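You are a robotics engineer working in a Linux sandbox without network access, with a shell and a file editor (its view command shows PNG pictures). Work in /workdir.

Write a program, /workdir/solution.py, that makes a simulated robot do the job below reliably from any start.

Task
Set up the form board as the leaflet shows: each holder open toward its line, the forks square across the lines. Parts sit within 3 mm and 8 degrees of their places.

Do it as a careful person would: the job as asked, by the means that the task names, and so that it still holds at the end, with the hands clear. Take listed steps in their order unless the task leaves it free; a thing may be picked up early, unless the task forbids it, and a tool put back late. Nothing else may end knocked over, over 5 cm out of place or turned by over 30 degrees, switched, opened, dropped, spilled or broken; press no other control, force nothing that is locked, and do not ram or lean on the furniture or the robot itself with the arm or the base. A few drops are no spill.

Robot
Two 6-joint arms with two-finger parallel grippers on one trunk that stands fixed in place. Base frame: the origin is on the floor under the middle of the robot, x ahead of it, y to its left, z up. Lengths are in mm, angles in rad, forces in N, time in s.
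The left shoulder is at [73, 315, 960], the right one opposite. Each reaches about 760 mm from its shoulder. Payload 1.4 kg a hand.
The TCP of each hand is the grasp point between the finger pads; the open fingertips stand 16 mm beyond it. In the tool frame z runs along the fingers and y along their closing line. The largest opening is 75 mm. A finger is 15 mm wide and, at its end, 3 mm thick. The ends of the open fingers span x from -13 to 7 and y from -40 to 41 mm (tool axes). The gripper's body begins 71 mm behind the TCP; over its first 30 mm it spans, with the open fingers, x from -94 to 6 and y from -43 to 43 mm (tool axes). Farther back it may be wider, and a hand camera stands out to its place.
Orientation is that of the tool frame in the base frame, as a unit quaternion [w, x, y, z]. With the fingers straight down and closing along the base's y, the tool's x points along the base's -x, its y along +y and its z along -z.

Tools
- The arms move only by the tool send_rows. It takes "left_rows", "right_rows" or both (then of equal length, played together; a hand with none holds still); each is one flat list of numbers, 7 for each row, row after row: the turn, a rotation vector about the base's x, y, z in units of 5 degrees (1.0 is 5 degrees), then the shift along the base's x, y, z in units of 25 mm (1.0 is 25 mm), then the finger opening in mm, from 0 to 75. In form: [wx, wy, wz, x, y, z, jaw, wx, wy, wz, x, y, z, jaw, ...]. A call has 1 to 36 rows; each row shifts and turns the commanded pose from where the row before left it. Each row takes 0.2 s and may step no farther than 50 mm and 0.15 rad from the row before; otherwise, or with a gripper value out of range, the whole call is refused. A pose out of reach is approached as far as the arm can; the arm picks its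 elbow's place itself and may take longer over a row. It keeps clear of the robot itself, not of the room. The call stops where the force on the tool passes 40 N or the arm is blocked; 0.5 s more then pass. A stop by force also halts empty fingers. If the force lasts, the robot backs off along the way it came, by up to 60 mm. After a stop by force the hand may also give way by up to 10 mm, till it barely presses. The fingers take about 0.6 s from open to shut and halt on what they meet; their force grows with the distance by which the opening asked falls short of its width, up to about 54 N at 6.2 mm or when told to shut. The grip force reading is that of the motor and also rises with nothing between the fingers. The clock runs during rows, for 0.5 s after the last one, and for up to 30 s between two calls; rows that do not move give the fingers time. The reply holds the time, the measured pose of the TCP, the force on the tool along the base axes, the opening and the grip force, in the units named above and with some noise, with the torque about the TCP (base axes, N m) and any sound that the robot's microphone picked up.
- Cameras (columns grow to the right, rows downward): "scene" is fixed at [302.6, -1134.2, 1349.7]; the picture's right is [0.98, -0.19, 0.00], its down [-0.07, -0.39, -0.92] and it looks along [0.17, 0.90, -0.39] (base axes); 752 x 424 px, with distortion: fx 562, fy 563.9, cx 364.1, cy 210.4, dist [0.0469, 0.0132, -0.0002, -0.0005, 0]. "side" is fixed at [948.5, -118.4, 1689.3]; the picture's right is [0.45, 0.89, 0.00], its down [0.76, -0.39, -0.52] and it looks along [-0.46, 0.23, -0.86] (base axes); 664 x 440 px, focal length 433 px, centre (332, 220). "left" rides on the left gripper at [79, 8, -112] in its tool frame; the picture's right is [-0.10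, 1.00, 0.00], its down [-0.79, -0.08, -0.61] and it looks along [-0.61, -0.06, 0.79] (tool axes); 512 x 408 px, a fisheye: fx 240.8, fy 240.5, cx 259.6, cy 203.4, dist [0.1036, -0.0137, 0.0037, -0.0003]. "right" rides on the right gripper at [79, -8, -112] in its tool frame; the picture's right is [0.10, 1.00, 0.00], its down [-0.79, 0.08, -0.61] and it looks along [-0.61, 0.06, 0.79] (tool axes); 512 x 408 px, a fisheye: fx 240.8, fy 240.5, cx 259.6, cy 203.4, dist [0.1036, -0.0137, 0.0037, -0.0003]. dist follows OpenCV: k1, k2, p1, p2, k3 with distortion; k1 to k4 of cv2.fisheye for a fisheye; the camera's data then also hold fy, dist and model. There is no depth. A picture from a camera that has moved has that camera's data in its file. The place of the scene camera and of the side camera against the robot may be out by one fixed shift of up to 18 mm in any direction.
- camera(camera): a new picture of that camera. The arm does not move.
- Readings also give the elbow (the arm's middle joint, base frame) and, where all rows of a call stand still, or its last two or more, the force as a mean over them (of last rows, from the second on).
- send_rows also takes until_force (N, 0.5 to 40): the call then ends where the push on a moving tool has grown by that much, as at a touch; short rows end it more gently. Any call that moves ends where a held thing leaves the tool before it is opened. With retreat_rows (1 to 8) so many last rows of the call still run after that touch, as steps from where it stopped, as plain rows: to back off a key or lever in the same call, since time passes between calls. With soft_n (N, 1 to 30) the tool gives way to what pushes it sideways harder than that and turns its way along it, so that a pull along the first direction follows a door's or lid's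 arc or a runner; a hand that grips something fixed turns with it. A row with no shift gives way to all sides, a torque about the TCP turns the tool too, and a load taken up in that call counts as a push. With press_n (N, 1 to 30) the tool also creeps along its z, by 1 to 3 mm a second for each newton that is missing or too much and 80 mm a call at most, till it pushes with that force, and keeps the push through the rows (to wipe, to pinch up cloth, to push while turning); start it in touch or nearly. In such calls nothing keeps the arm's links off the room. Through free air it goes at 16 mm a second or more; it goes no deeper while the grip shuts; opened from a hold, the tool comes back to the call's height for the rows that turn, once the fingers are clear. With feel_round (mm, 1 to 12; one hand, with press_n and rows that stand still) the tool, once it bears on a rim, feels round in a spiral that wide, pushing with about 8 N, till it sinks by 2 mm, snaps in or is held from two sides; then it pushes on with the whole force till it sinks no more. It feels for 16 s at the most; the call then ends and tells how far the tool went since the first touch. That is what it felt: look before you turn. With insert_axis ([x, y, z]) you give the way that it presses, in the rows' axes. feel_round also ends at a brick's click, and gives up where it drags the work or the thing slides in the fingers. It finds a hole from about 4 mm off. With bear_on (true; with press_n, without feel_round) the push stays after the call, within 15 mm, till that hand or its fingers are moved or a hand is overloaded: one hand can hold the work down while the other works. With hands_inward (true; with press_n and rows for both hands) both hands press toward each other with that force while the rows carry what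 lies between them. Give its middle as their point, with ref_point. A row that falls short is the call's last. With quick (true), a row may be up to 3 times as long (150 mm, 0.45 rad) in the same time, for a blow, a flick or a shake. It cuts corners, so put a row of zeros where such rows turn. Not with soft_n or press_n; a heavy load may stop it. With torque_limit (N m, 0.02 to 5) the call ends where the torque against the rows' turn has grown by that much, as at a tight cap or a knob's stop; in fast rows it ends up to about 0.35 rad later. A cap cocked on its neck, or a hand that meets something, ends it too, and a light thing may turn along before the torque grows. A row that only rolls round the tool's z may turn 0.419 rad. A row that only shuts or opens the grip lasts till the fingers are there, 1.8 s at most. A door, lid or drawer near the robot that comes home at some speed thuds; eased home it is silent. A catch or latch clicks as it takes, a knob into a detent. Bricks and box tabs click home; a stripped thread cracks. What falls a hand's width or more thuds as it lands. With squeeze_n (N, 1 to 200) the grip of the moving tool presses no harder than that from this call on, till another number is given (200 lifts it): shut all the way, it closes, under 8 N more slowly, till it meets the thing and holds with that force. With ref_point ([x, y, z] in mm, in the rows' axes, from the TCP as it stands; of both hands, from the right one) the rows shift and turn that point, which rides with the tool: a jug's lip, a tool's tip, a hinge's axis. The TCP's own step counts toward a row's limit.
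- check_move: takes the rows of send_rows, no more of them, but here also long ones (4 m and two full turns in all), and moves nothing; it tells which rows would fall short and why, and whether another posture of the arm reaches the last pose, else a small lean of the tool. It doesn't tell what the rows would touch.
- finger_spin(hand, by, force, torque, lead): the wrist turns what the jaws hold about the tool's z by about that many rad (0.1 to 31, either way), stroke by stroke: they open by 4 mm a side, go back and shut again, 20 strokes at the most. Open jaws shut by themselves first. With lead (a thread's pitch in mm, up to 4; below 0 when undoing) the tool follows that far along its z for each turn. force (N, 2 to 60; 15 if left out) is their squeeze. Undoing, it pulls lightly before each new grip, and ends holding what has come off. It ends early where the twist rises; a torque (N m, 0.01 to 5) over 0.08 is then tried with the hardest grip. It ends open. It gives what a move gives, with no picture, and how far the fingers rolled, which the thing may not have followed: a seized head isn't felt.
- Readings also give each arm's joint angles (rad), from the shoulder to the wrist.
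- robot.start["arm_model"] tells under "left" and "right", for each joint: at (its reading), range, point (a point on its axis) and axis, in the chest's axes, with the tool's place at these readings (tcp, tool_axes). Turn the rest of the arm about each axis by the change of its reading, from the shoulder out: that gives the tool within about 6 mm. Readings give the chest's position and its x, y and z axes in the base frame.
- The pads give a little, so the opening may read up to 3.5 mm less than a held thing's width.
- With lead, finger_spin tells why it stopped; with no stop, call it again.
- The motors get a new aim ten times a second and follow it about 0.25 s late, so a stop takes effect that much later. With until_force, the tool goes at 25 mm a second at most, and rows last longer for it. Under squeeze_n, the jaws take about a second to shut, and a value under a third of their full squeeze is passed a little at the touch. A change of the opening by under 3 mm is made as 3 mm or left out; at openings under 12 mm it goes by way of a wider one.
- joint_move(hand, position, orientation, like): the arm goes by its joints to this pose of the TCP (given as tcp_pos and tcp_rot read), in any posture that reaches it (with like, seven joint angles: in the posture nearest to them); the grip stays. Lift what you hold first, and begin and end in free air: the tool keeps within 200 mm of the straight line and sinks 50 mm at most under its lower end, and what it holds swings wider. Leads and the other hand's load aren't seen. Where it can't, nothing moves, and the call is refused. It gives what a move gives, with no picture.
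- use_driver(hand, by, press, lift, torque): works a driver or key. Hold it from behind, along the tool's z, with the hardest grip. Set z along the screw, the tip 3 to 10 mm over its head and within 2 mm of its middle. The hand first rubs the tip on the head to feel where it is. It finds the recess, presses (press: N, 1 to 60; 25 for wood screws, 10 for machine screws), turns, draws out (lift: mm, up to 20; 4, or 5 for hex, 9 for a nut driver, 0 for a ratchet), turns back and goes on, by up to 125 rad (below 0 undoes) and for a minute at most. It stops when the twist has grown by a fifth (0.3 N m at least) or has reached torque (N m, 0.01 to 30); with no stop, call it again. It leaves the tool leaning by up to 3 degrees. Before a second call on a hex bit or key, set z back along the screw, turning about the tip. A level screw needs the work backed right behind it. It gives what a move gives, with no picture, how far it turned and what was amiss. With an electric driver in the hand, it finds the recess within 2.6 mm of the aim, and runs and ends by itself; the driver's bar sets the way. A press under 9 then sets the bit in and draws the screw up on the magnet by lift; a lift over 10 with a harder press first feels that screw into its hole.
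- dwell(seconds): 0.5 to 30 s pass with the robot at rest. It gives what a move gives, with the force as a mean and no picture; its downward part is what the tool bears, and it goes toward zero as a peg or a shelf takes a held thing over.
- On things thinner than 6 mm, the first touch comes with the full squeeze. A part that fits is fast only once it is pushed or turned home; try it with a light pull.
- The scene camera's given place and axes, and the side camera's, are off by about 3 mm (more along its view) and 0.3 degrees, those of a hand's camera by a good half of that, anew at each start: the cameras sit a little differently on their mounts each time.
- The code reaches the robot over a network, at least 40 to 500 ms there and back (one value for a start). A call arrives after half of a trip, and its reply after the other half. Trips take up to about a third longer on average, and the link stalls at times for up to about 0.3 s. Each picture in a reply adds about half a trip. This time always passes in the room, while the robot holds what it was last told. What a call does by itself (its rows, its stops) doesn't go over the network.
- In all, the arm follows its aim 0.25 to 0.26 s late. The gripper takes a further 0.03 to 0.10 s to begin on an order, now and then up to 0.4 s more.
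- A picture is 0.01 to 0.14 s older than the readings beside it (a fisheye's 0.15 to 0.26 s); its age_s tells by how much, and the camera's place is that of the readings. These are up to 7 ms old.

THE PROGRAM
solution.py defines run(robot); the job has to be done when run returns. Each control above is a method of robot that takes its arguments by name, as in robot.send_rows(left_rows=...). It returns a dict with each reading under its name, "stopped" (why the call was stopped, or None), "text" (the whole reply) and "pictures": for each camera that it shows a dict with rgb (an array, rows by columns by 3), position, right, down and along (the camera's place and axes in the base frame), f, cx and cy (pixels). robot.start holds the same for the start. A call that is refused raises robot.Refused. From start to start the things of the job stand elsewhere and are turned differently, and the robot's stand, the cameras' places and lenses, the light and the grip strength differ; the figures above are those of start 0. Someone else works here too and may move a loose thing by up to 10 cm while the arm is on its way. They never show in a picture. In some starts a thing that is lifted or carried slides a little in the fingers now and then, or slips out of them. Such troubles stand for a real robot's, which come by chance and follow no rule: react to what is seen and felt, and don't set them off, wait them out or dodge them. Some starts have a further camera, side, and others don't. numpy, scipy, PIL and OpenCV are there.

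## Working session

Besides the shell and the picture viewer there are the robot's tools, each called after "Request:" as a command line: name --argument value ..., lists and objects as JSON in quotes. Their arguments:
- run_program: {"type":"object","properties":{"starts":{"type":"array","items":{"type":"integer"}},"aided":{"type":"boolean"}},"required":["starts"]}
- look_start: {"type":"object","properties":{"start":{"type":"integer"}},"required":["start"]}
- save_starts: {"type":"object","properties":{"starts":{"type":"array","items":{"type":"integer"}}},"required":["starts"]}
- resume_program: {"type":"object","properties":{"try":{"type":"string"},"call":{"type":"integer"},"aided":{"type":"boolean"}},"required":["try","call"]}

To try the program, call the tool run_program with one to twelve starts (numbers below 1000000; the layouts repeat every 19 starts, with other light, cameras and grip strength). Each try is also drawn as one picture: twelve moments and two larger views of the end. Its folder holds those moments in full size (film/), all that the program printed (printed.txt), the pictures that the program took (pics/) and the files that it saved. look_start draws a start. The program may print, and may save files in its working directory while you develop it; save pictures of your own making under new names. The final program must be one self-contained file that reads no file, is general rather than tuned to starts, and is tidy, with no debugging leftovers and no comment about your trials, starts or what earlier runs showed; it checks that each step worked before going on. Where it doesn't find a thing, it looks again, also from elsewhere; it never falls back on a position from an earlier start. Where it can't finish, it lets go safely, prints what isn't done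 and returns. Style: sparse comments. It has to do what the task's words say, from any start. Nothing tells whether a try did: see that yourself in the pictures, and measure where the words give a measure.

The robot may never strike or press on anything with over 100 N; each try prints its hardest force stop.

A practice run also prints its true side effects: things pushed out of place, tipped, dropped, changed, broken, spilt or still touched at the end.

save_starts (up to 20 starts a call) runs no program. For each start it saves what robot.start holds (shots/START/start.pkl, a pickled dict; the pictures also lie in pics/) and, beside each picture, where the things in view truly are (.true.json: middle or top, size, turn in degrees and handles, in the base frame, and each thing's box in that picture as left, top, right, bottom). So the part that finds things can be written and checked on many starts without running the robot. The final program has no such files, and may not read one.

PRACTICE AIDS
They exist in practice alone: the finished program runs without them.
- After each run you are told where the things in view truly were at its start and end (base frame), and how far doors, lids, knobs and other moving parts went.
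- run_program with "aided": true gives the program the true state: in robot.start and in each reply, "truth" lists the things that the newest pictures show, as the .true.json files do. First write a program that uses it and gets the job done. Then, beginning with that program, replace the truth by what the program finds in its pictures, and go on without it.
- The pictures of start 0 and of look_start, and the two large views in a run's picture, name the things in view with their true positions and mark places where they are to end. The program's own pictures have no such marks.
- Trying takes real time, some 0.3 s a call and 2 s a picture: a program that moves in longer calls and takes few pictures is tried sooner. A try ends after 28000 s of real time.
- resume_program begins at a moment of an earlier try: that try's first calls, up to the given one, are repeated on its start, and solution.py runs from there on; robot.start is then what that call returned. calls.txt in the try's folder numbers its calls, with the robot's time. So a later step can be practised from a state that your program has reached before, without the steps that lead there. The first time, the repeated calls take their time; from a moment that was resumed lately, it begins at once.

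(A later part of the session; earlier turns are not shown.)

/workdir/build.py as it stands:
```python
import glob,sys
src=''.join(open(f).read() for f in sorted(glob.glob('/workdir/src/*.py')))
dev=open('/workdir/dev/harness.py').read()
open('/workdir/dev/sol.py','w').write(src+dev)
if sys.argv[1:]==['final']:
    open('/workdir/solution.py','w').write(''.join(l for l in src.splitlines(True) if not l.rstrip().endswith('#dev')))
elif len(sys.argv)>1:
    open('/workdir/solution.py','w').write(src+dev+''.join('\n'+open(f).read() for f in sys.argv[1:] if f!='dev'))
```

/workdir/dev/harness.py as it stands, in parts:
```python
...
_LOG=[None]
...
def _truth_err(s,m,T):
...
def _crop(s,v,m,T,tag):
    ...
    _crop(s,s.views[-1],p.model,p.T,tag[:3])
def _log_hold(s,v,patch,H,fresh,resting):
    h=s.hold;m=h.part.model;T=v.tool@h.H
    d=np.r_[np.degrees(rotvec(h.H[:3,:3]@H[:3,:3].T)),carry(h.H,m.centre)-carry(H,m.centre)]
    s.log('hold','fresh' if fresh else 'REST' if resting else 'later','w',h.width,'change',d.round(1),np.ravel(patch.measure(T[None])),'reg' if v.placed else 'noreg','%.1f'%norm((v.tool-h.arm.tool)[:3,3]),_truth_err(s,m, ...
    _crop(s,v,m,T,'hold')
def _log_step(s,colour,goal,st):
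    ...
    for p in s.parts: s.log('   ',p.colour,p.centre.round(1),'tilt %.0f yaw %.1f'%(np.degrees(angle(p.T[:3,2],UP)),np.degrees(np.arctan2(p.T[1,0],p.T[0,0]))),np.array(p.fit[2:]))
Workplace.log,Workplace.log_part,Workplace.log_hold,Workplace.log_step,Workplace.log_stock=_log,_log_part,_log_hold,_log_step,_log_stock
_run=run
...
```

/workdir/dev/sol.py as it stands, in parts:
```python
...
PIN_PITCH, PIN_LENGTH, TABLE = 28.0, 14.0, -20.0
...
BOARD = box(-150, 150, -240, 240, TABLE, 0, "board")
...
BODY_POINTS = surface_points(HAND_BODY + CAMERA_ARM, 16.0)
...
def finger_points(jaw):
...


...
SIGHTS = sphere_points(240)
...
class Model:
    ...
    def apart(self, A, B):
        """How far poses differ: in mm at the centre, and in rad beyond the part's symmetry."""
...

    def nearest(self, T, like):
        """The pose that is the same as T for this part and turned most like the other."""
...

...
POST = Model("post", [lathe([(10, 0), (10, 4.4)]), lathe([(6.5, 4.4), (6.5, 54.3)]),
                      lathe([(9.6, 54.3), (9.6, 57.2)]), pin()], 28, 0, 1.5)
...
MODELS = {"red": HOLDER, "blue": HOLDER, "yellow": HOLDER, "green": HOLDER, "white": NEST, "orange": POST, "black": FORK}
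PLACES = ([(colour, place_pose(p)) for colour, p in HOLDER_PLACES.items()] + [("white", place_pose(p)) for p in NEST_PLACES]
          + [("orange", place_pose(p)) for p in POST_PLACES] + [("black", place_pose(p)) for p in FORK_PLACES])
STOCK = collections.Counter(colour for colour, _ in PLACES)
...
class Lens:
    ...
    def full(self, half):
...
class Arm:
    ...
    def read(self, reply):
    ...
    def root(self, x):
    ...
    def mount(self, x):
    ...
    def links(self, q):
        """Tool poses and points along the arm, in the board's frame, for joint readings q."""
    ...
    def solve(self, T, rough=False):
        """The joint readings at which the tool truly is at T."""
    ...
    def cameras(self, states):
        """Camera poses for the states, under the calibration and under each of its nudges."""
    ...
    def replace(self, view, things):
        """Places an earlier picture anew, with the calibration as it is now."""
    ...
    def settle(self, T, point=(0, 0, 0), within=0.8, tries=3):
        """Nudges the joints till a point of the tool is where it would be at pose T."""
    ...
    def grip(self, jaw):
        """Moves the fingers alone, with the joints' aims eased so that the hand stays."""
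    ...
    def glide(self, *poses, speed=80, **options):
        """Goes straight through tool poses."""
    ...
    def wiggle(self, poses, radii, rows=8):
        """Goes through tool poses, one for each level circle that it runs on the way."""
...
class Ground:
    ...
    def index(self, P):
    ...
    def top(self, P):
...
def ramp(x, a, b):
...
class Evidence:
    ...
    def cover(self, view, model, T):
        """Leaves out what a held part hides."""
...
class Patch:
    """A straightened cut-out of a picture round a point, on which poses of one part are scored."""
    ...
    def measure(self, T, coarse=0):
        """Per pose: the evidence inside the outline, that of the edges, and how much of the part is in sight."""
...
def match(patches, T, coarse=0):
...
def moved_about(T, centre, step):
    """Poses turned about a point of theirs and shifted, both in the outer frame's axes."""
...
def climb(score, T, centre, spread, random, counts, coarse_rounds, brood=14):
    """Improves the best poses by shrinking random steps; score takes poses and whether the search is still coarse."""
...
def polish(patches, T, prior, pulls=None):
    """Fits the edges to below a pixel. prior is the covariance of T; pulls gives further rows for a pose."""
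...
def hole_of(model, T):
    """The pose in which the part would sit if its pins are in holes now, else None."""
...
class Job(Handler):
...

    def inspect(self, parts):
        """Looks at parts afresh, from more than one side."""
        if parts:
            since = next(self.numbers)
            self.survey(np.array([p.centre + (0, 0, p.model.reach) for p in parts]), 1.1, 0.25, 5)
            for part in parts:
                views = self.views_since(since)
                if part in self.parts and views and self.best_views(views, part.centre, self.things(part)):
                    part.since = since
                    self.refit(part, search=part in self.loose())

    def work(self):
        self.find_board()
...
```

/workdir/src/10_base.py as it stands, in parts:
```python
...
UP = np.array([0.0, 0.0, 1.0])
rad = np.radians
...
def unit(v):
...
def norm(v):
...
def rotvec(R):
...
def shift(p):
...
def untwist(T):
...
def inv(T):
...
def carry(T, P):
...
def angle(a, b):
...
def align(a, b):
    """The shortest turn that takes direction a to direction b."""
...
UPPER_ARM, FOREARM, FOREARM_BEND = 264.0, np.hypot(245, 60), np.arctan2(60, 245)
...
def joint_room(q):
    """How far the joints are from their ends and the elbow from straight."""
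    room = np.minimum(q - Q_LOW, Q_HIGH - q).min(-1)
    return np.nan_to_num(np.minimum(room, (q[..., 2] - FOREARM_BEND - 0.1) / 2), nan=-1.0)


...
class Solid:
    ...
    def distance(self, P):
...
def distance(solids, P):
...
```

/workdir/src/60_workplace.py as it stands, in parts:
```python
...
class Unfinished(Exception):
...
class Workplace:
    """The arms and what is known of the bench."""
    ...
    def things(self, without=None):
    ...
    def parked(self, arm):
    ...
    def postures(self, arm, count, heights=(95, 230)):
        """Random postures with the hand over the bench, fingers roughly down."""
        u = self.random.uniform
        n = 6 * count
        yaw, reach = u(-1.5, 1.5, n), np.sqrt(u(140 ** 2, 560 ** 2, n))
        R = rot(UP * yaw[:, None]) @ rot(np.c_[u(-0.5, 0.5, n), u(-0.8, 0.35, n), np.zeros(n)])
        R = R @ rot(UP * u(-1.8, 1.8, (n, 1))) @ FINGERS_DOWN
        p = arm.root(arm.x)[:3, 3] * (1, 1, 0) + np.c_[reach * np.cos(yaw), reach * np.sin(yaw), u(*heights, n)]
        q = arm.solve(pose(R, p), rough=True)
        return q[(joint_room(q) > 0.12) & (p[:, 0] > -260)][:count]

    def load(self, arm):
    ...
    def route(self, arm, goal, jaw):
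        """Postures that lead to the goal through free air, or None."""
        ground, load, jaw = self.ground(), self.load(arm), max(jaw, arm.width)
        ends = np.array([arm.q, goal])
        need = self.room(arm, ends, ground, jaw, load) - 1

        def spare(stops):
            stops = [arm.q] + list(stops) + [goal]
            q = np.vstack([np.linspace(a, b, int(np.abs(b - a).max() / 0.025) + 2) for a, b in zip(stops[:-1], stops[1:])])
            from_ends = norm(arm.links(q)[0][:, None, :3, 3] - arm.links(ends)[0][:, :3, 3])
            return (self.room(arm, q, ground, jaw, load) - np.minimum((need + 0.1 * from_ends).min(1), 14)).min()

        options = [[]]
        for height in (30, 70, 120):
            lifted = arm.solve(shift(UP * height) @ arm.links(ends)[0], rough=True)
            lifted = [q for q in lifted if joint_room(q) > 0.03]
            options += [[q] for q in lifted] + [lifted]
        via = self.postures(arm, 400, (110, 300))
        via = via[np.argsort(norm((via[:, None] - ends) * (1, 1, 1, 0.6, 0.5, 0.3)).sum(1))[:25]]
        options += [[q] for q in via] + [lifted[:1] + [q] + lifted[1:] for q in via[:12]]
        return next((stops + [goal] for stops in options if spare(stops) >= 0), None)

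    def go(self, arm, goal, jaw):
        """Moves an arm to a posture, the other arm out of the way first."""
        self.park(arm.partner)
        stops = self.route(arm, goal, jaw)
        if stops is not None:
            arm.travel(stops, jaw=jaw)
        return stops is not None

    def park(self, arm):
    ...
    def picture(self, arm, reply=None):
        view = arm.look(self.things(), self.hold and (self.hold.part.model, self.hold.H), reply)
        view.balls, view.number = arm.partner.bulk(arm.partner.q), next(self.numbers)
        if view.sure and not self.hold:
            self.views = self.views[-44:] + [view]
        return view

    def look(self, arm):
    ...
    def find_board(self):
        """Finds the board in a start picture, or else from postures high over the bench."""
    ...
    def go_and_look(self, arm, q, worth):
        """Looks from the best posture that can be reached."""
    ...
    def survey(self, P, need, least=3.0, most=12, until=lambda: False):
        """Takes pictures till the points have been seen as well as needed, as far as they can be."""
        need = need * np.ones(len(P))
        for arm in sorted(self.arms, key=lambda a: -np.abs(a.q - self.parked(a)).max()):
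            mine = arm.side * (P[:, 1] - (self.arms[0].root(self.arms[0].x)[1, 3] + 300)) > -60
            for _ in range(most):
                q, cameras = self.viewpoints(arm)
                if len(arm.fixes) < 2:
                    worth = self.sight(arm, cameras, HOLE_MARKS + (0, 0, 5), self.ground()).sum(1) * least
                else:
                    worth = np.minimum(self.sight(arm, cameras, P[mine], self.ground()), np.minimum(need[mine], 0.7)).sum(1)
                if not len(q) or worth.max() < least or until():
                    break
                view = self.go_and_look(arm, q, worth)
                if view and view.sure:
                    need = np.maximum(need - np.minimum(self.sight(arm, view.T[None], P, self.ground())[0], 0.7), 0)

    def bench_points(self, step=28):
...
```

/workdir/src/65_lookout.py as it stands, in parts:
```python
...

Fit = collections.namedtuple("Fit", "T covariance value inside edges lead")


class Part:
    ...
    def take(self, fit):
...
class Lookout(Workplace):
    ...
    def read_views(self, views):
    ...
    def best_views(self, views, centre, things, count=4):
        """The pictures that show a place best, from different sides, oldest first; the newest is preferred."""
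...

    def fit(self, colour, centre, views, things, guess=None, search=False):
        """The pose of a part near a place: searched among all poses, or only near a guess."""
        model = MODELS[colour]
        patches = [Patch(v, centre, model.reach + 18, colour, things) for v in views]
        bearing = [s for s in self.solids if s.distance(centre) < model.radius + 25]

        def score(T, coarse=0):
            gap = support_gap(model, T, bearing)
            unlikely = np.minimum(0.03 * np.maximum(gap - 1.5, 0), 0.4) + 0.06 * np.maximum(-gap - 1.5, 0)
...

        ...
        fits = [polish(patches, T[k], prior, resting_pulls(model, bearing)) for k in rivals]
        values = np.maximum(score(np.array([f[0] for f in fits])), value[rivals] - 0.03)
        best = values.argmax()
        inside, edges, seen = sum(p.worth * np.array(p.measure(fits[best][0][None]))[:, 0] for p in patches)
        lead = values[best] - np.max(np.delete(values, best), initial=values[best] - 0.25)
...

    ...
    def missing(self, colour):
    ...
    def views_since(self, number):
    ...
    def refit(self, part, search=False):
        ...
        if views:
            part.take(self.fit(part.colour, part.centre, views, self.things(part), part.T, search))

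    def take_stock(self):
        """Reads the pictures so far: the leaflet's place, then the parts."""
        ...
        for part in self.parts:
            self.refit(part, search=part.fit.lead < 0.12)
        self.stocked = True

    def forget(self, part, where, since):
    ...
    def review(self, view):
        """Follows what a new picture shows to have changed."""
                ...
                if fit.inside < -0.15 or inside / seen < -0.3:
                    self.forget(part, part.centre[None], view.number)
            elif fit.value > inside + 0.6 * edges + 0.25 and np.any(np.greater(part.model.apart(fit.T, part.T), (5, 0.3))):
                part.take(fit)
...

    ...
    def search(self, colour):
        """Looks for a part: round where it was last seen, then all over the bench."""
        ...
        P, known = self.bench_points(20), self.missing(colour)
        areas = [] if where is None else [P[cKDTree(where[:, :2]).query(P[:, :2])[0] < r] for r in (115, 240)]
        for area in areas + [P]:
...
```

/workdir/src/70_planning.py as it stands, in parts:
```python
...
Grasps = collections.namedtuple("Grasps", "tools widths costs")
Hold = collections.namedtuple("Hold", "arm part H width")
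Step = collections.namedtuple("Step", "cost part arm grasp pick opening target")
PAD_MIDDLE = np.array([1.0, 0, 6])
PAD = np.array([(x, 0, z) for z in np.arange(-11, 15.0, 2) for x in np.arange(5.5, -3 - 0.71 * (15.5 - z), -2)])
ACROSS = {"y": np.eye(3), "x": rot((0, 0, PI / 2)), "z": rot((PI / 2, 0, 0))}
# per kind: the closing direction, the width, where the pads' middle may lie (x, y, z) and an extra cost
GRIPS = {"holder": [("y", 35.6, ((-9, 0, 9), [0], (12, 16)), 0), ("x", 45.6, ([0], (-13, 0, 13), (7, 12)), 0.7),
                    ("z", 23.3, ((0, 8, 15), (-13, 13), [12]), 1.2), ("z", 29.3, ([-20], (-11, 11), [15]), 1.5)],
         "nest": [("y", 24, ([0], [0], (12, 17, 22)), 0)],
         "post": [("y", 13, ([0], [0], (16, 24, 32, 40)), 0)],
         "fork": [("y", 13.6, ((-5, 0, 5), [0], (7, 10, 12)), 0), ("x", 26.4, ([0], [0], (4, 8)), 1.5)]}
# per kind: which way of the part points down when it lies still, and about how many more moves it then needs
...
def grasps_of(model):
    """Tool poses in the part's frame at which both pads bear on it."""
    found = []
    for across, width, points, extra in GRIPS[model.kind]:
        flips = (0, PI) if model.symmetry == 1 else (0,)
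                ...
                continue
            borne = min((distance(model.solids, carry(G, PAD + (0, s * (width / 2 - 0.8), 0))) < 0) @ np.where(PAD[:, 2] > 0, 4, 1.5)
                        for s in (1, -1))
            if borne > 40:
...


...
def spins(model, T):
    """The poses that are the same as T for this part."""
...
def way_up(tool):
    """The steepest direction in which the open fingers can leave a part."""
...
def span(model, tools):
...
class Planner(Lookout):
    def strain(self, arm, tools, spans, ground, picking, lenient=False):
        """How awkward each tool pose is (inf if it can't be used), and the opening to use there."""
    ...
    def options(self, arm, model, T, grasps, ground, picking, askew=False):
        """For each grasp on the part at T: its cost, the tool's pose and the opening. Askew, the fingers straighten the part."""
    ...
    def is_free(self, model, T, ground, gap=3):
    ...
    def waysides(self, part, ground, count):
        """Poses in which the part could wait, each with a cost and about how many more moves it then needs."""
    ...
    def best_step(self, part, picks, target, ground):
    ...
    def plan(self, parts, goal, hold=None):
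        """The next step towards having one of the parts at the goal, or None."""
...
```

```bash
cd /workdir && python3 - <<'E'
import re
def sub(f,a,b,n=1):
    s=open(f).read();assert s.count(a)>=1,(f,a);open(f,'w').write(s.replace(a,b) if n==0 else s.replace(a,b,n))
sub('src/10_base.py','''    return np.nan_to_num(np.minimum(room, (q[..., 2] - FOREARM_BEND - 0.1) / 2), nan=-1.0)''',
'''    return np.nan_to_num(np.minimum(room, 4 * (0.9985 - np.cos((q[..., 2] - FOREARM_BEND) / 2))), nan=-1.0)''')
# routes
sub('src/60_workplace.py','''        """Postures that lead to the goal through free air, or None."""
''','''        """Postures that lead to the goal through free air, or None."""
        if not np.isfinite(goal).all():
            return None
''')
sub('src/60_workplace.py','''        return q[(joint_room(q) > 0.12) & (p[:, 0] > -260)][:count]''','''        return q[(joint_room(q) > 0.12) & (p[:, 0] > (-150 if self.hold else -260))][:count]''')
sub('src/60_workplace.py','''        return stops is not None
''','''        return np.abs(arm.q - goal).max() < 0.08
''')
sub('src/60_workplace.py','''        if view.sure and not self.hold:
''','''        self.log_view(view)  #dev
        if view.sure and not self.hold:
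''')
# grasps
sub('src/70_planning.py','''# per kind: the closing direction, the width, where the pads' middle may lie (x, y, z) and an extra cost
GRIPS = {"holder": [("y", 35.6, ((-9, 0, 9), [0], (12, 16)), 0), ("x", 45.6, ([0], (-13, 0, 13), (7, 12)), 0.7),
                    ("z", 23.3, ((0, 8, 15), (-13, 13), [12]), 1.2), ("z", 29.3, ([-20], (-11, 11), [15]), 1.5)],
         "nest": [("y", 24, ([0], [0], (12, 17, 22)), 0)],
         "post": [("y", 13, ([0], [0], (16, 24, 32, 40)), 0)],
         "fork": [("y", 13.6, ((-5, 0, 5), [0], (7, 10, 12)), 0), ("x", 26.4, ([0], [0], (4, 8)), 1.5)]}''',
'''Grip = collections.namedtuple("Grip", "across width pad_places cost bearing", defaults=[0, 0])
GRIPS = {"holder": [Grip("y", 35.6, ((-9, 0, 9), [0], (12, 16))), Grip("x", 45.6, ([0], (-13, 0, 13), (7, 12)), 0.7),
                    Grip("z", 23.3, ((0, 8, 15), (-13, 13), [12]), 1.2), Grip("z", 29.3, ([-20], (-11, 11), [15]), 1.5)],
         "nest": [Grip("y", 24, ([0], [0], (12, 17, 22)))],
         "post": [Grip("y", 13, ([0], [0], (16, 24, 32, 40)))],
         "fork": [Grip("y", 13.6, ((-5, 0, 5), [0], (7, 10, 12))), Grip("x", 26.4, ([0], [0], (4, 8)), 1.5),
                  Grip("x", 29.6, ([0], [0], [57]), 2.5, bearing=50)]}''')
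sub('src/70_planning.py','''    for across, width, points, extra in GRIPS[model.kind]:''','''    for across, width, points, extra, bearing in GRIPS[model.kind]:''')
sub('src/70_planning.py','''            borne = min((distance(model.solids, carry(G, PAD + (0, s * (width / 2 - 0.8), 0))) < 0) @ np.where(PAD[:, 2] > 0, 4, 1.5)
                        for s in (1, -1))''','''            pads = [carry(G, PAD + (0, s * (width / 2 - 0.8), 0)) for s in (1, -1)]
            borne = bearing or min((distance(model.solids, P) < 0) @ np.where(PAD[:, 2] > 0, 4, 1.5) for P in pads)''')
sub('dev/harness.py','''Workplace.log,''','''def _log_view(s,v):
    if _LOG[0] is None: return
    if not hasattr(s,'_vf'): s._vf=open('views.pkl','wb')
    h=s.hold
    _pk.dump(dict(n=s.robot.n,arm=v.arm.name,T=v.T,mount=v.mount,jaw=v.jaw,cov=v.covariance,placed=v.placed,white=np.median(v.arm.whites,0) if v.arm.whites else None,balls=v.balls,
        parts=[(p.colour,p.T,tuple(p.fit[2:])) for p in s.parts if p.T is not None],hold=h and (h.part.colour,h.H),leaflet=s.leaflet,x=v.arm.x,root=v.arm.root(v.arm.x),truth=getattr(s.robot,'truth',None)),s._vf);s._vf.flush()
Workplace.log_view=_log_view
Workplace.log,''')
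sub('dev/harness.py','''def _log_hold(s,v,patch,H,fresh,resting):
    h=s.hold;m=h.part.model;T=v.tool@h.H
    d=np.r_[np.degrees(rotvec(h.H[:3,:3]@H[:3,:3].T)),carry(h.H,m.centre)-carry(H,m.centre)]
    s.log('hold','fresh' if fresh else 'REST' if resting else 'later','w',h.width,'change',d.round(1),np.ravel(patch.measure(T[None])),'reg' if v.placed else 'noreg','%.1f'%norm((v.tool-h.arm.tool)[:3,3]),_truth_err(s,m,T))
    _crop(s,v,m,T,'hold')''','''def _log_hold(s,v,patch,H,when,slid,gain):
    h=s.hold;m=h.part.model;T=v.tool@h.H
    d=lambda A:np.r_[np.degrees(rotvec(A[:3,:3]@H[:3,:3].T))[1],(carry(A,m.centre)-carry(H,m.centre))[[0,2]]].round(1)
    s.log('hold',when,'w %.1f'%h.arm.width,'SLID' if np.allclose(h.H,slid) else 'stay',d(h.H),'alt',d(slid),'gain %.2f of %.2f'%(gain,match([patch],T[None])[0]),'' if v.placed else 'noreg',_truth_err(s,m,T))
    _crop(s,v,m,T,'hold')''')
E
cat > src/80_handling.py <<'E'


# ---------------------------------------------------------------- the part in the fingers

def straightened(model, H, grasp):
    """A part's pose in the hand once the fingers have shut on it."""
    H = model.nearest(H, inv(grasp))
    H = moved_about(H, model.centre, np.r_[rotvec(align(H[:3, :3] @ grasp[:3, 1], (0, 1, 0))), 0, 0, 0])
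    return shift((0, -carry(H, grasp[:3, 3])[1], 0)) @ H


# when a held part is looked at: how freely its pose follows the picture, and how much better a slid pose must match
LOOKS = {"gripped": (1.0, 0.15), "carried": (0.3, 0.08), "missed": (1.0, 0.03)}


def fit_in_hand(patch, H, freedom, resting, random):
    """A held part's pose if it has stayed near H and if it has slid, and how much better the second matches."""
    model, view = patch.model, patch.view
    tool, centre, y = view.tool, carry(H, model.centre), np.array([0, 1.0, 0])
    sight = unit((centre - view.mount[:3, 3]) * (1, 0, 1))
    small = freedom * np.array([np.r_[0.015 * y, 0, 0, 0], np.r_[0, 0, 0, 0.8 * sight], np.r_[0, 0, 0, 1.5 * np.cross(sight, y)]])
    stay = small.T @ small + np.diag((freedom * np.array([0.015, 0.005, 0.015, 0.2, 0.6, 0.2])) ** 2)
    large = np.array([0.1 * np.r_[y, np.cross(y, centre - PAD_MIDDLE)], np.r_[0, 0, 0, 3 * tool[2, :3] * (1, 0, 1)]])
    slide = stay + large.T @ large + np.diag([0, 0, 0, 0.3, 0, 0.3])

    def change(poses, covariance):
        steps = np.concatenate([rotvec(poses[..., :3, :3] @ H[:3, :3].T), carry(poses, model.centre) - centre], -1)
        return steps @ np.linalg.inv(np.linalg.cholesky(covariance)).T

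    def score(poses, coarse=0):
        return match([patch], tool @ poses, coarse) - 0.03 * np.log1p(norm(change(poses, slide)) ** 2 / 2)

    def refined(start, covariance):
        def pulls(T):
            gone, tip = change(inv(tool) @ T, covariance), carry(T, -PIN_LENGTH * UP)
            rows = np.c_[np.linalg.solve(np.linalg.cholesky(covariance), np.kron(np.eye(2), tool[:3, :3].T)), -gone]
            touch = resting * np.r_[np.cross(tip - carry(T, model.centre), UP), UP, -0.7 - tip[2]]
            return np.vstack([rows / (max(norm(gone) / 3, 1) if covariance is slide else 1), touch])
        return inv(tool) @ polish([patch], tool @ start, np.diag(np.repeat([0.1, 5.0], 3) ** 2), pulls)[0]

    flips = H @ model.lookalikes
    flips = flips[np.abs(flips[:, 1, :3] @ H[1, :3]) > 0.9] if model.symmetry else flips
    slides = random.normal(size=(400, 6)) * (0, 0.3, 0, 3, 0, 4) * random.uniform(0, 2, (400, 1))
    seeds = np.concatenate([flips, moved_about(H, carry(inv(H), PAD_MIDDLE), slides)])
    found, _ = climb(score, seeds, model.centre, np.array([0.01, 0.08, 0.01, 1.5, 0.5, 1.5]), random, (40, 20, 10, 5, 3, 2), 2)
    stayed, slid = refined(H, stay), refined(found[0], slide)
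    values = score(np.array([H, stayed, slid]))
    return stayed, slid, values[2] - values[:2].max()


# ---------------------------------------------------------------- picking and placing

class Dropped(Exception):
    pass


# a try at a hole: how far aside along the camera's view, then the heights and radii of the circles on the way down
NARROW, WIDE = ((17, 9, 3, -4), (1, 3, 3, 0.5)), ((17, 8, 4, 0, -4, -4), (0, 2, 4, 6, 3, 0))
TRIES = [(0, NARROW), (0, WIDE), (4, NARROW), (-4, NARROW), (8, WIDE), (-8, WIDE)]


class Handler(Planner):
    def above(self, arm, tool, way, jaw):
        """The lowest posture on the way up from a tool pose that is in free air."""
        q = arm.solve(shift(way * np.arange(25, 116, 10.0)[:, None]) @ tool)
        q = q[np.logical_and.accumulate(joint_room(q) > 0.005)]
        if not len(q):
            return arm.solve(tool)
        return q[np.minimum(self.room(arm, q, self.ground(), jaw, self.load(arm), self.parked(arm.partner)), 14).argmax()]

    def rise(self, arm, way):
        q = self.above(arm, arm.tool, way, arm.width)
        if np.isfinite(q).all():
            arm.glide(arm.links(q)[0])

    def opening_at(self, arm, tool, width, ground, picking):
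        """The opening to use at a tool pose, or None if there is no room there or on the way down to it."""
        cost, opening = self.strain(arm, tool[None], np.array([width]), ground, picking, True)
        way = shift(way_up(tool) * np.arange(10, 61, 10.0)[:, None]) @ tool
        if np.isfinite(cost[0]) and ground.room(carry(way, np.vstack([finger_points(opening[0]), BODY_POINTS]))).min() > 0:
            return opening[0]
        self.failed_poses.append((arm, tool))
        self.log('no room at tool pose', cost)  #dev

    def check_hold(self):
        if self.hold.arm.width < 4:
            raise Dropped

    def look_at_hold(self, when, resting=False):
        """Measures how the part lies in the fingers; resting, its pin stands on the board."""
        self.check_hold()
        arm, part, H = self.hold
        model, view = part.model, self.picture(arm)
        self.read_views([view])
        patch = Patch(view, carry(view.tool @ H, model.centre), model.reach + 20, part.colour, self.things())
        freedom, margin = LOOKS[when]
        stayed, slid, gain = fit_in_hand(patch, H, freedom, resting, self.random)
        self.hold = Hold(arm, part, slid if gain > margin else stayed)
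        self.log_hold(view, patch, H, when, slid, gain)  #dev
        view.evidence.cover(view, model, view.tool @ self.hold.H)
        if view.sure:
            self.review(view)

    def fetch(self, step):
        """Grips the part and lifts it; nothing is held afterwards if the step has to be planned anew."""
        arm, part, model, planned = step.arm, step.part, step.part.model, step.part.T
        if not self.go(arm, self.above(arm, step.pick, way_up(step.pick), step.opening), step.opening):
            self.log('no way to the pick')  #dev
            return self.failed_poses.append((arm, step.pick))
        self.look(arm)
        if part not in self.parts:
            return
        self.refit(part, search=part.fit.lead < CLEAR_LEAD)
        self.log_part('before pick', part)  #dev
        if np.any(np.greater(model.apart(part.T, planned), (10, 0.3))):
            return
        tool = model.nearest(part.T, planned) @ inv(planned) @ step.pick
        opening = self.opening_at(arm, tool, span(model, inv(part.T) @ tool), self.ground(part), True)
        if opening is None:
            return
        way = way_up(tool)
        arm.glide(shift(way * max(way @ (arm.tool - tool)[:3, 3] - 10, 10)) @ tool, tool, jaw=opening, speed=70)
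        arm.settle(tool, PAD_MIDDLE, 1.2, 2)
        H = straightened(model, inv(arm.tool) @ part.T, step.grasp)
        self.log('at grasp', untwist(inv(tool) @ arm.tool) * np.repeat([57.3, 1], 3), 'opening %.0f' % opening)  #dev
        arm.grip(0)
        grasps = grasps_of(model)
        width = grasps.widths[norm((grasps.tools - step.grasp).reshape(-1, 16)).argmin()]
        self.log('gripped', arm.width, 'of', width)  #dev
        if not width - 5 < arm.width < width + (7 if model is POST else 2.5):
            part.failures += 1
            self.failed_poses.append((arm, tool))
            return self.release(arm, part, opening, False)
        self.hold, part.T = Hold(arm, part, H), None
        self.look_at_hold("gripped")
        self.rise(arm, UP)
        self.check_hold()

    def release(self, arm, part, opening, seated):
        """Opens the fingers, takes them off the part and looks at it."""
        arm.grip(opening)
        if arm.width < opening - 4:
            arm.grip(opening + 4)
        self.hold, part.since = None, next(self.numbers)
        self.rise(arm, way_up(arm.tool))
        self.look(arm)
        if part in self.parts:
            self.refit(part)
            self.log_part('released', part)  #dev
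            if not seated or hole_of(part.model, part.T) is None:
                self.inspect([part])

    def tool_for(self, target):
        """The nearest tool pose that has the held part at the target."""
        arm, part, H = self.hold
        return part.model.nearest(target, arm.tool @ H) @ inv(H)

    def height(self):
        return (self.hold.arm.tool @ self.hold.H)[2, 3]

    def insert(self, target):
        """Lowers the pins into their holes in small circles, and tries again where they meet the board."""
        arm = self.hold.arm
        for aside, (heights, radii) in TRIES:
            first = self.tool_for(target)
            tool = shift(aside * unit((first[:3, :3] @ arm.given_mount[:3, 2]) * (1, 1, 0))) @ first
            way = shift(UP * np.array(heights)[:, None]) @ tool
            arm.glide(shift(UP * max(self.height() - PIN_LENGTH - 12, 2)) @ way[0], way[0], speed=60)
            arm.settle(way[0], carry(self.hold.H, -PIN_LENGTH * UP), 1.5, 2)
            self.log('over', carry(arm.tool @ self.hold.H, -PIN_LENGTH * UP) - target[:3, 3])  #dev
            arm.wiggle(way, radii)
            self.log('down', carry(arm.tool @ self.hold.H, np.zeros(3)) - target[:3, 3], arm.force)  #dev
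            if 3 < self.height() < 10.5:
                arm.wiggle(shift(-UP * np.array([[4], [10], [12], [4]])) @ first, (0, 3, 3, 0))
                self.log('pushed', carry(arm.tool @ self.hold.H, np.zeros(3)) - target[:3, 3], arm.force)  #dev
            self.check_hold()
            if self.height() > 4.5:
                self.look_at_hold("missed", resting=self.height() > 10.5)
            if self.height() < 6:
                return True
            arm.glide(shift(UP * (PIN_LENGTH + 8 - self.height())) @ arm.tool, speed=40, free=False)
            if angle(self.tool_for(target)[:3, 2], first[:3, 2]) > 0.12:
                return None
        return False

    def set_down(self, target):
        """Puts the held part at the target. True: done; None: to be planned anew; False: the pins would not go in."""
        arm, part, H = self.hold
        model, seat = part.model, hole_of(part.model, target) is not None
        cost, tools, _ = self.options(arm, model, target, inv(H)[None], self.ground(), False)
        if not np.isfinite(cost[0]) or not self.go(arm, self.above(arm, tools[0], UP, arm.width), 0):
            self.log('no way to the place', cost)  #dev
            return self.failed_poses.extend((arm, T @ inv(H)) for T in (spins(model, target) if model.symmetry else tools @ H))
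        self.look_at_hold("carried")
        tool = self.tool_for(target)
        opening = self.opening_at(arm, tool, span(model, inv(self.hold.H)), self.ground(), False)
        if opening is None or not self.is_free(model, target, self.ground(), 1.5) or angle(tool[:3, 2], tools[0, :3, 2]) > 0.25:
            return None
        if seat:
            done = self.insert(target)
            if not done:
                self.rise(arm, UP)
                return done
        else:
            arm.glide(shift(UP * 15) @ tool, shift(UP * 5) @ tool, speed=60)
            arm.glide(shift(-UP * 2.5) @ tool, speed=25, free=False)
        self.check_hold()
        part.T = target
        self.release(arm, part, opening, seat)
        return True

    def anywhere(self):
        """A pose in which the held part just touches free ground, however it is turned."""
        arm, part, H = self.hold
        T = arm.links(self.postures(arm, 900))[0] @ H
        P = carry(T, part.model.few_points)
        T = shift(-UP * (P[..., 2] - self.station.top(P)).min(1)[:, None]) @ T
        T = T[(np.abs(T[:, :3, 3] - (0, 0, 0)) < (120, 470, 70)).all(1)]
        cost = self.strain(arm, T @ inv(H), np.full(len(T), span(part.model, inv(H))), self.ground(), False)[0]
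        room = self.ground().room(T[:, None, :3, 3] * (1, 1, 0) + 40 * SIGHTS[::8] * (1, 1, 0) + 12 * UP).min(1, initial=9)
        order = np.argsort(cost - 0.3 * room)
        return next((T[k] for k in order if np.isfinite(cost[k]) and self.is_free(part.model, T[k], self.ground(), 12)), None)

    def deliver(self, target, goal):
        """Gets the held part out of the hand: at the target, else on its way to the goal, else anywhere."""
        for attempt in range(9):
            if attempt or target is None:
                step = self.plan([self.hold.part], goal, self.hold) if attempt < 5 and goal is not None else None
                target = step.target if step else self.anywhere()
                self.log('replanned', None if target is None else target[:3, 3], step and step.cost)  #dev
            done = None if target is None else self.set_down(target)
            if done:
                return
            if done is False:
                self.hold.part.failures += 1
                goal = None
        self.let_go()

    def let_go(self):
        """Lowers the held part onto what is below it and opens the fingers."""
        arm, part, H = self.hold
        P = carry(arm.tool, np.vstack([self.load(arm), finger_points(arm.width), BODY_POINTS]))
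        arm.glide(shift(-UP * np.clip((P[:, 2] - self.ground().top(P)).min(), 0, 250)) @ arm.tool, speed=50, free=False)
        part.T = arm.tool @ H
        self.release(arm, part, arm.width + 14, False)
E
cat > src/90_job.py <<'E'


# ---------------------------------------------------------------- the job

def sits(part, colour, place):
    return part.colour == colour and part.T is not None and np.all(np.less(part.model.apart(part.T, place), (2.4, rad(5.5))))


class Job(Handler):
    def open_places(self):
        return [(colour, T) for colour, T in PLACES if not any(sits(p, colour, T) for p in self.parts)]

    def loose(self, colour=None):
        return [p for p in self.parts if colour in (None, p.colour) and not any(sits(p, *place) for place in PLACES)]

    def clearing(self, spots, keep):
        """A step that takes a loose part away from the spots."""
        def gap(T):
            return norm((T[:3, 3] - spots)[:, :2]).min()

        for part in sorted((p for p in self.loose() if p not in keep and gap(p.T) < 110), key=lambda p: gap(p.T))[:3]:
            ground = self.ground(part)
            picks = self.picks(part, ground)
            steps = [step._replace(cost=step.cost + extra + moves) for T, extra, moves in self.waysides(part, ground, 60)
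                     if gap(T) > 120 for step in [self.best_step(part, picks, T, ground)] if np.isfinite(step.cost)]
            if steps:
                return min(steps, key=lambda s: s.cost)

    def advance(self, colour, goal):
        """Makes one move towards filling a place; False if none is found."""
        if not self.loose(colour):
            self.search(colour)
            return bool(self.loose(colour))
        parts = self.loose(colour)
        step = self.plan(parts, goal)
        if step is None:
            blocked = not any(self.is_free(p.model, goal, self.ground(p), 1.5) for p in parts)
            step = self.clearing(np.array([goal[:3, 3]] + ([] if blocked else [p.centre for p in parts])), [] if blocked else parts)
            goal = None
        self.log_step(colour, goal, step)  #dev
        if step is None:
            self.failed_poses = []
            self.inspect(parts)
            return False
        self.fetch(step)
        if self.hold:
            self.deliver(step.target, goal)
        return True

    def recover(self, goal):
        """Gets back into free air after a stop or a drop."""
        if self.hold and self.hold.arm.width < 4:
            self.forget(self.hold.part, self.hold.arm.tool[:3, 3], next(self.numbers))
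            self.hold = None
        for arm in self.arms:
            if np.abs(arm.q - self.parked(arm)).max() > 0.1:
                self.rise(arm, UP)
                if not self.hold:
                    self.look(arm)
        if self.hold:
            self.look_at_hold("missed")
            self.deliver(None, goal)

    def guarded(self, action, *arguments, goal=None):
        """Does something; after a stop or a drop it recovers and returns None."""
        try:
            return action(*arguments)
        except (Stopped, Dropped) as trouble:
            self.log('TROUBLE', repr(trouble))  #dev
            reason = trouble
        for attempt in range(5):
            try:
                return self.recover(None if attempt else goal)
            except (Stopped, Dropped) as trouble:
                self.log('TROUBLE again', repr(trouble))  #dev
                reason = trouble
        raise Unfinished(f"the arm did not get free ({reason})")

    def fill(self, colour, goal):
        idle, self.failed_poses = 0, []
        for _ in range(14):
            if idle >= 2 or any(sits(p, colour, goal) for p in self.parts):
                break
            idle += self.guarded(self.advance, colour, goal, goal=goal) is False

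    def work(self):
        self.find_board()
        self.guarded(self.survey, self.bench_points(), 1.1, 6)
        self.take_stock()
        self.log_stock()  #dev
        for colour in STOCK:
            if self.missing(colour) > 0:
                self.guarded(self.search, colour)
        self.guarded(self.inspect, [p for p in self.parts if p.fit.lead < CLEAR_LEAD])
        for _ in range(3):
            for colour, goal in sorted(self.open_places(), key=lambda p: (list(STOCK).index(p[0]), -p[1][0, 3])):
                self.fill(colour, goal)
            self.guarded(self.inspect, [p for p in self.parts if BOARD.distance(p.centre * (1, 1, 0)) <= 0])
            self.log_stock()  #dev
            if not self.open_places():
                break

    def finish(self):
        if self.hold:
            self.let_go()
        for arm in sorted(self.arms, key=lambda a: -np.abs(a.q - self.parked(a)).max()):
            self.park(arm)


def run(robot):
    job = Job(robot)
    for action in (job.work, lambda: job.guarded(job.finish), job.finish):
        try:
            action()
        except (Unfinished, Stopped, Dropped, robot.Refused) as reason:
            print("Stopped early:", reason)
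    for colour, T in job.open_places():
        print(f"Not done: the {colour} {MODELS[colour].kind} at ({T[0, 3]:.0f}, {T[1, 3]:.0f}) on the board")
E
python3 - <<'E'
def sub(f,a,b,n=1):
    s=open(f).read();assert s.count(a)>=1,(f,a);open(f,'w').write(s.replace(a,b) if n==0 else s.replace(a,b,n))
f='/workdir/src/65_lookout.py'
sub('/workdir/src/70_planning.py','"arm part H width"','"arm part H"')
sub(f,'''Fit = collections.namedtuple("Fit", "T covariance value inside edges lead")
''','''Fit = collections.namedtuple("Fit", "T covariance value inside edges lead")
CLEAR_LEAD = 0.12
''')
sub(f,'search=part.fit.lead < 0.12','search=part.fit.lead < CLEAR_LEAD')
sub(f,'''        values = np.maximum(score(np.array([f[0] for f in fits])), value[rivals] - 0.03)
        best = values.argmax()
''','''        poses = np.array([f[0] for f in fits])
        values = np.maximum(score(poses), value[rivals] - 0.03)
        best = (values if guess is None else values + loyalty * (model.apart(poses, guess)[1] < 0.3)).argmax()
''')
sub(f,'guess=None, search=False):','guess=None, search=False, loyalty=0):')
sub(f,'''searched among all poses, or only near a guess."""''','''searched among all poses, or only near a guess, which loyalty favours."""''')
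sub(f,'''            part.take(self.fit(part.colour, part.centre, views, self.things(part), part.T, search))
''','''            loyalty = 0.15 * (hole_of(part.model, part.T) is not None)
            part.take(self.fit(part.colour, part.centre, views, self.things(part), part.T, search, loyalty))
''')
sub(f,'''self.forget(part, part.centre[None], view.number)''','''self.forget(part, part.centre, view.number)''')
sub(f,'''fit.value > inside + 0.6 * edges + 0.25 and''','''fit.value > inside + 0.6 * edges + 0.35 and''')
sub(f,'''[P[cKDTree(where[:, :2]).query(P[:, :2])[0] < r] for r in (115, 240)]''','''[P[norm((P - where)[:, :2]) < r] for r in (115, 240)]''')
open(f,'a').write('''
    def inspect(self, parts):
        """Looks at parts afresh, from more than one side."""
        if parts:
            since = next(self.numbers)
            self.survey(np.array([p.centre + (0, 0, p.model.reach) for p in parts]), 1.1, 0.25, 5)
            for part in parts:
                views = self.views_since(since)
                if part in self.parts and views and self.best_views(views, part.centre, self.things(part)):
                    self.refit(part, search=True)
                    self.log_part('inspected', part)  #dev
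''')
E
cd /workdir && python3 build.py && cd dev && export OMP_NUM_THREADS=1 OPENBLAS_NUM_THREADS=1 && python3 f1.py 0 11 13 14 3
```

```text
layout 0 [510. 100.] [230.   0.]
   black [66. 70.]  r n  0  l n  9 cost 3.7 tilt 30 y [-1.  0.  0.] at [ 0.  0. 57.]
layout 11 [560. -50.] [230.   0.]
   blue [118.  70.]  r n  0  l n  2 cost 4.3 tilt 52 y [-0. -1.  0.] at [ 9.  0. 16.]
   black [66. 70.]  r n  3 cost 4.2 tilt 60 y [-1.  0.  0.] at [ 0.  0. 57.] l n  4 cost 4.0 tilt 52 y [-1.  0.  0.] at [ 0.  0. 57.]
layout 13 [ 510. -100.] [230.   0.]
layout 14 [510.  50.] [230.   0.]
   black [66. 70.]  r n  2 cost 4.7 tilt 60 y [-1.  0.  0.] at [ 0.  0. 57.] l n  7 cost 3.7 tilt 30 y [-1.  0.  0.] at [ 0.  0. 57.]
layout 3 [460. -50.] [230.   0.]
```

```bash
cd /workdir && cat > dev/ed.py <<'E'
def sub(f,a,b,n=1):
    f=f if f.startswith('/') else '/workdir/'+f
    s=open(f).read();assert s.count(a)>=1,(f,a);open(f,'w').write(s.replace(a,b) if n==0 else s.replace(a,b,n))
E
cd dev && python3 - <<'E'
from ed import sub
f='src/65_lookout.py'
sub(f,'''                    self.refit(part, search=True)
''','''                    part.since = since
                    self.refit(part, search=True)
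''')
f='src/60_workplace.py'
sub(f,'''        need = need * np.ones(len(P))
''','''        need, eyes = need * np.ones(len(P)), []
''')
sub(f,'''                view = self.go_and_look(arm, q, worth)
                if view and view.sure:
''','''                novelty = np.min([ramp(norm(cameras[:, :3, 3] - eye), -50, 130) for eye in eyes] + [np.ones(len(q))], axis=0)
                view = self.go_and_look(arm, q, worth * novelty)
                if view and view.sure:
                    eyes.append(view.T[:3, 3])
''')
E
cd .. && python3 build.py dev
```

```text
(no output)
```

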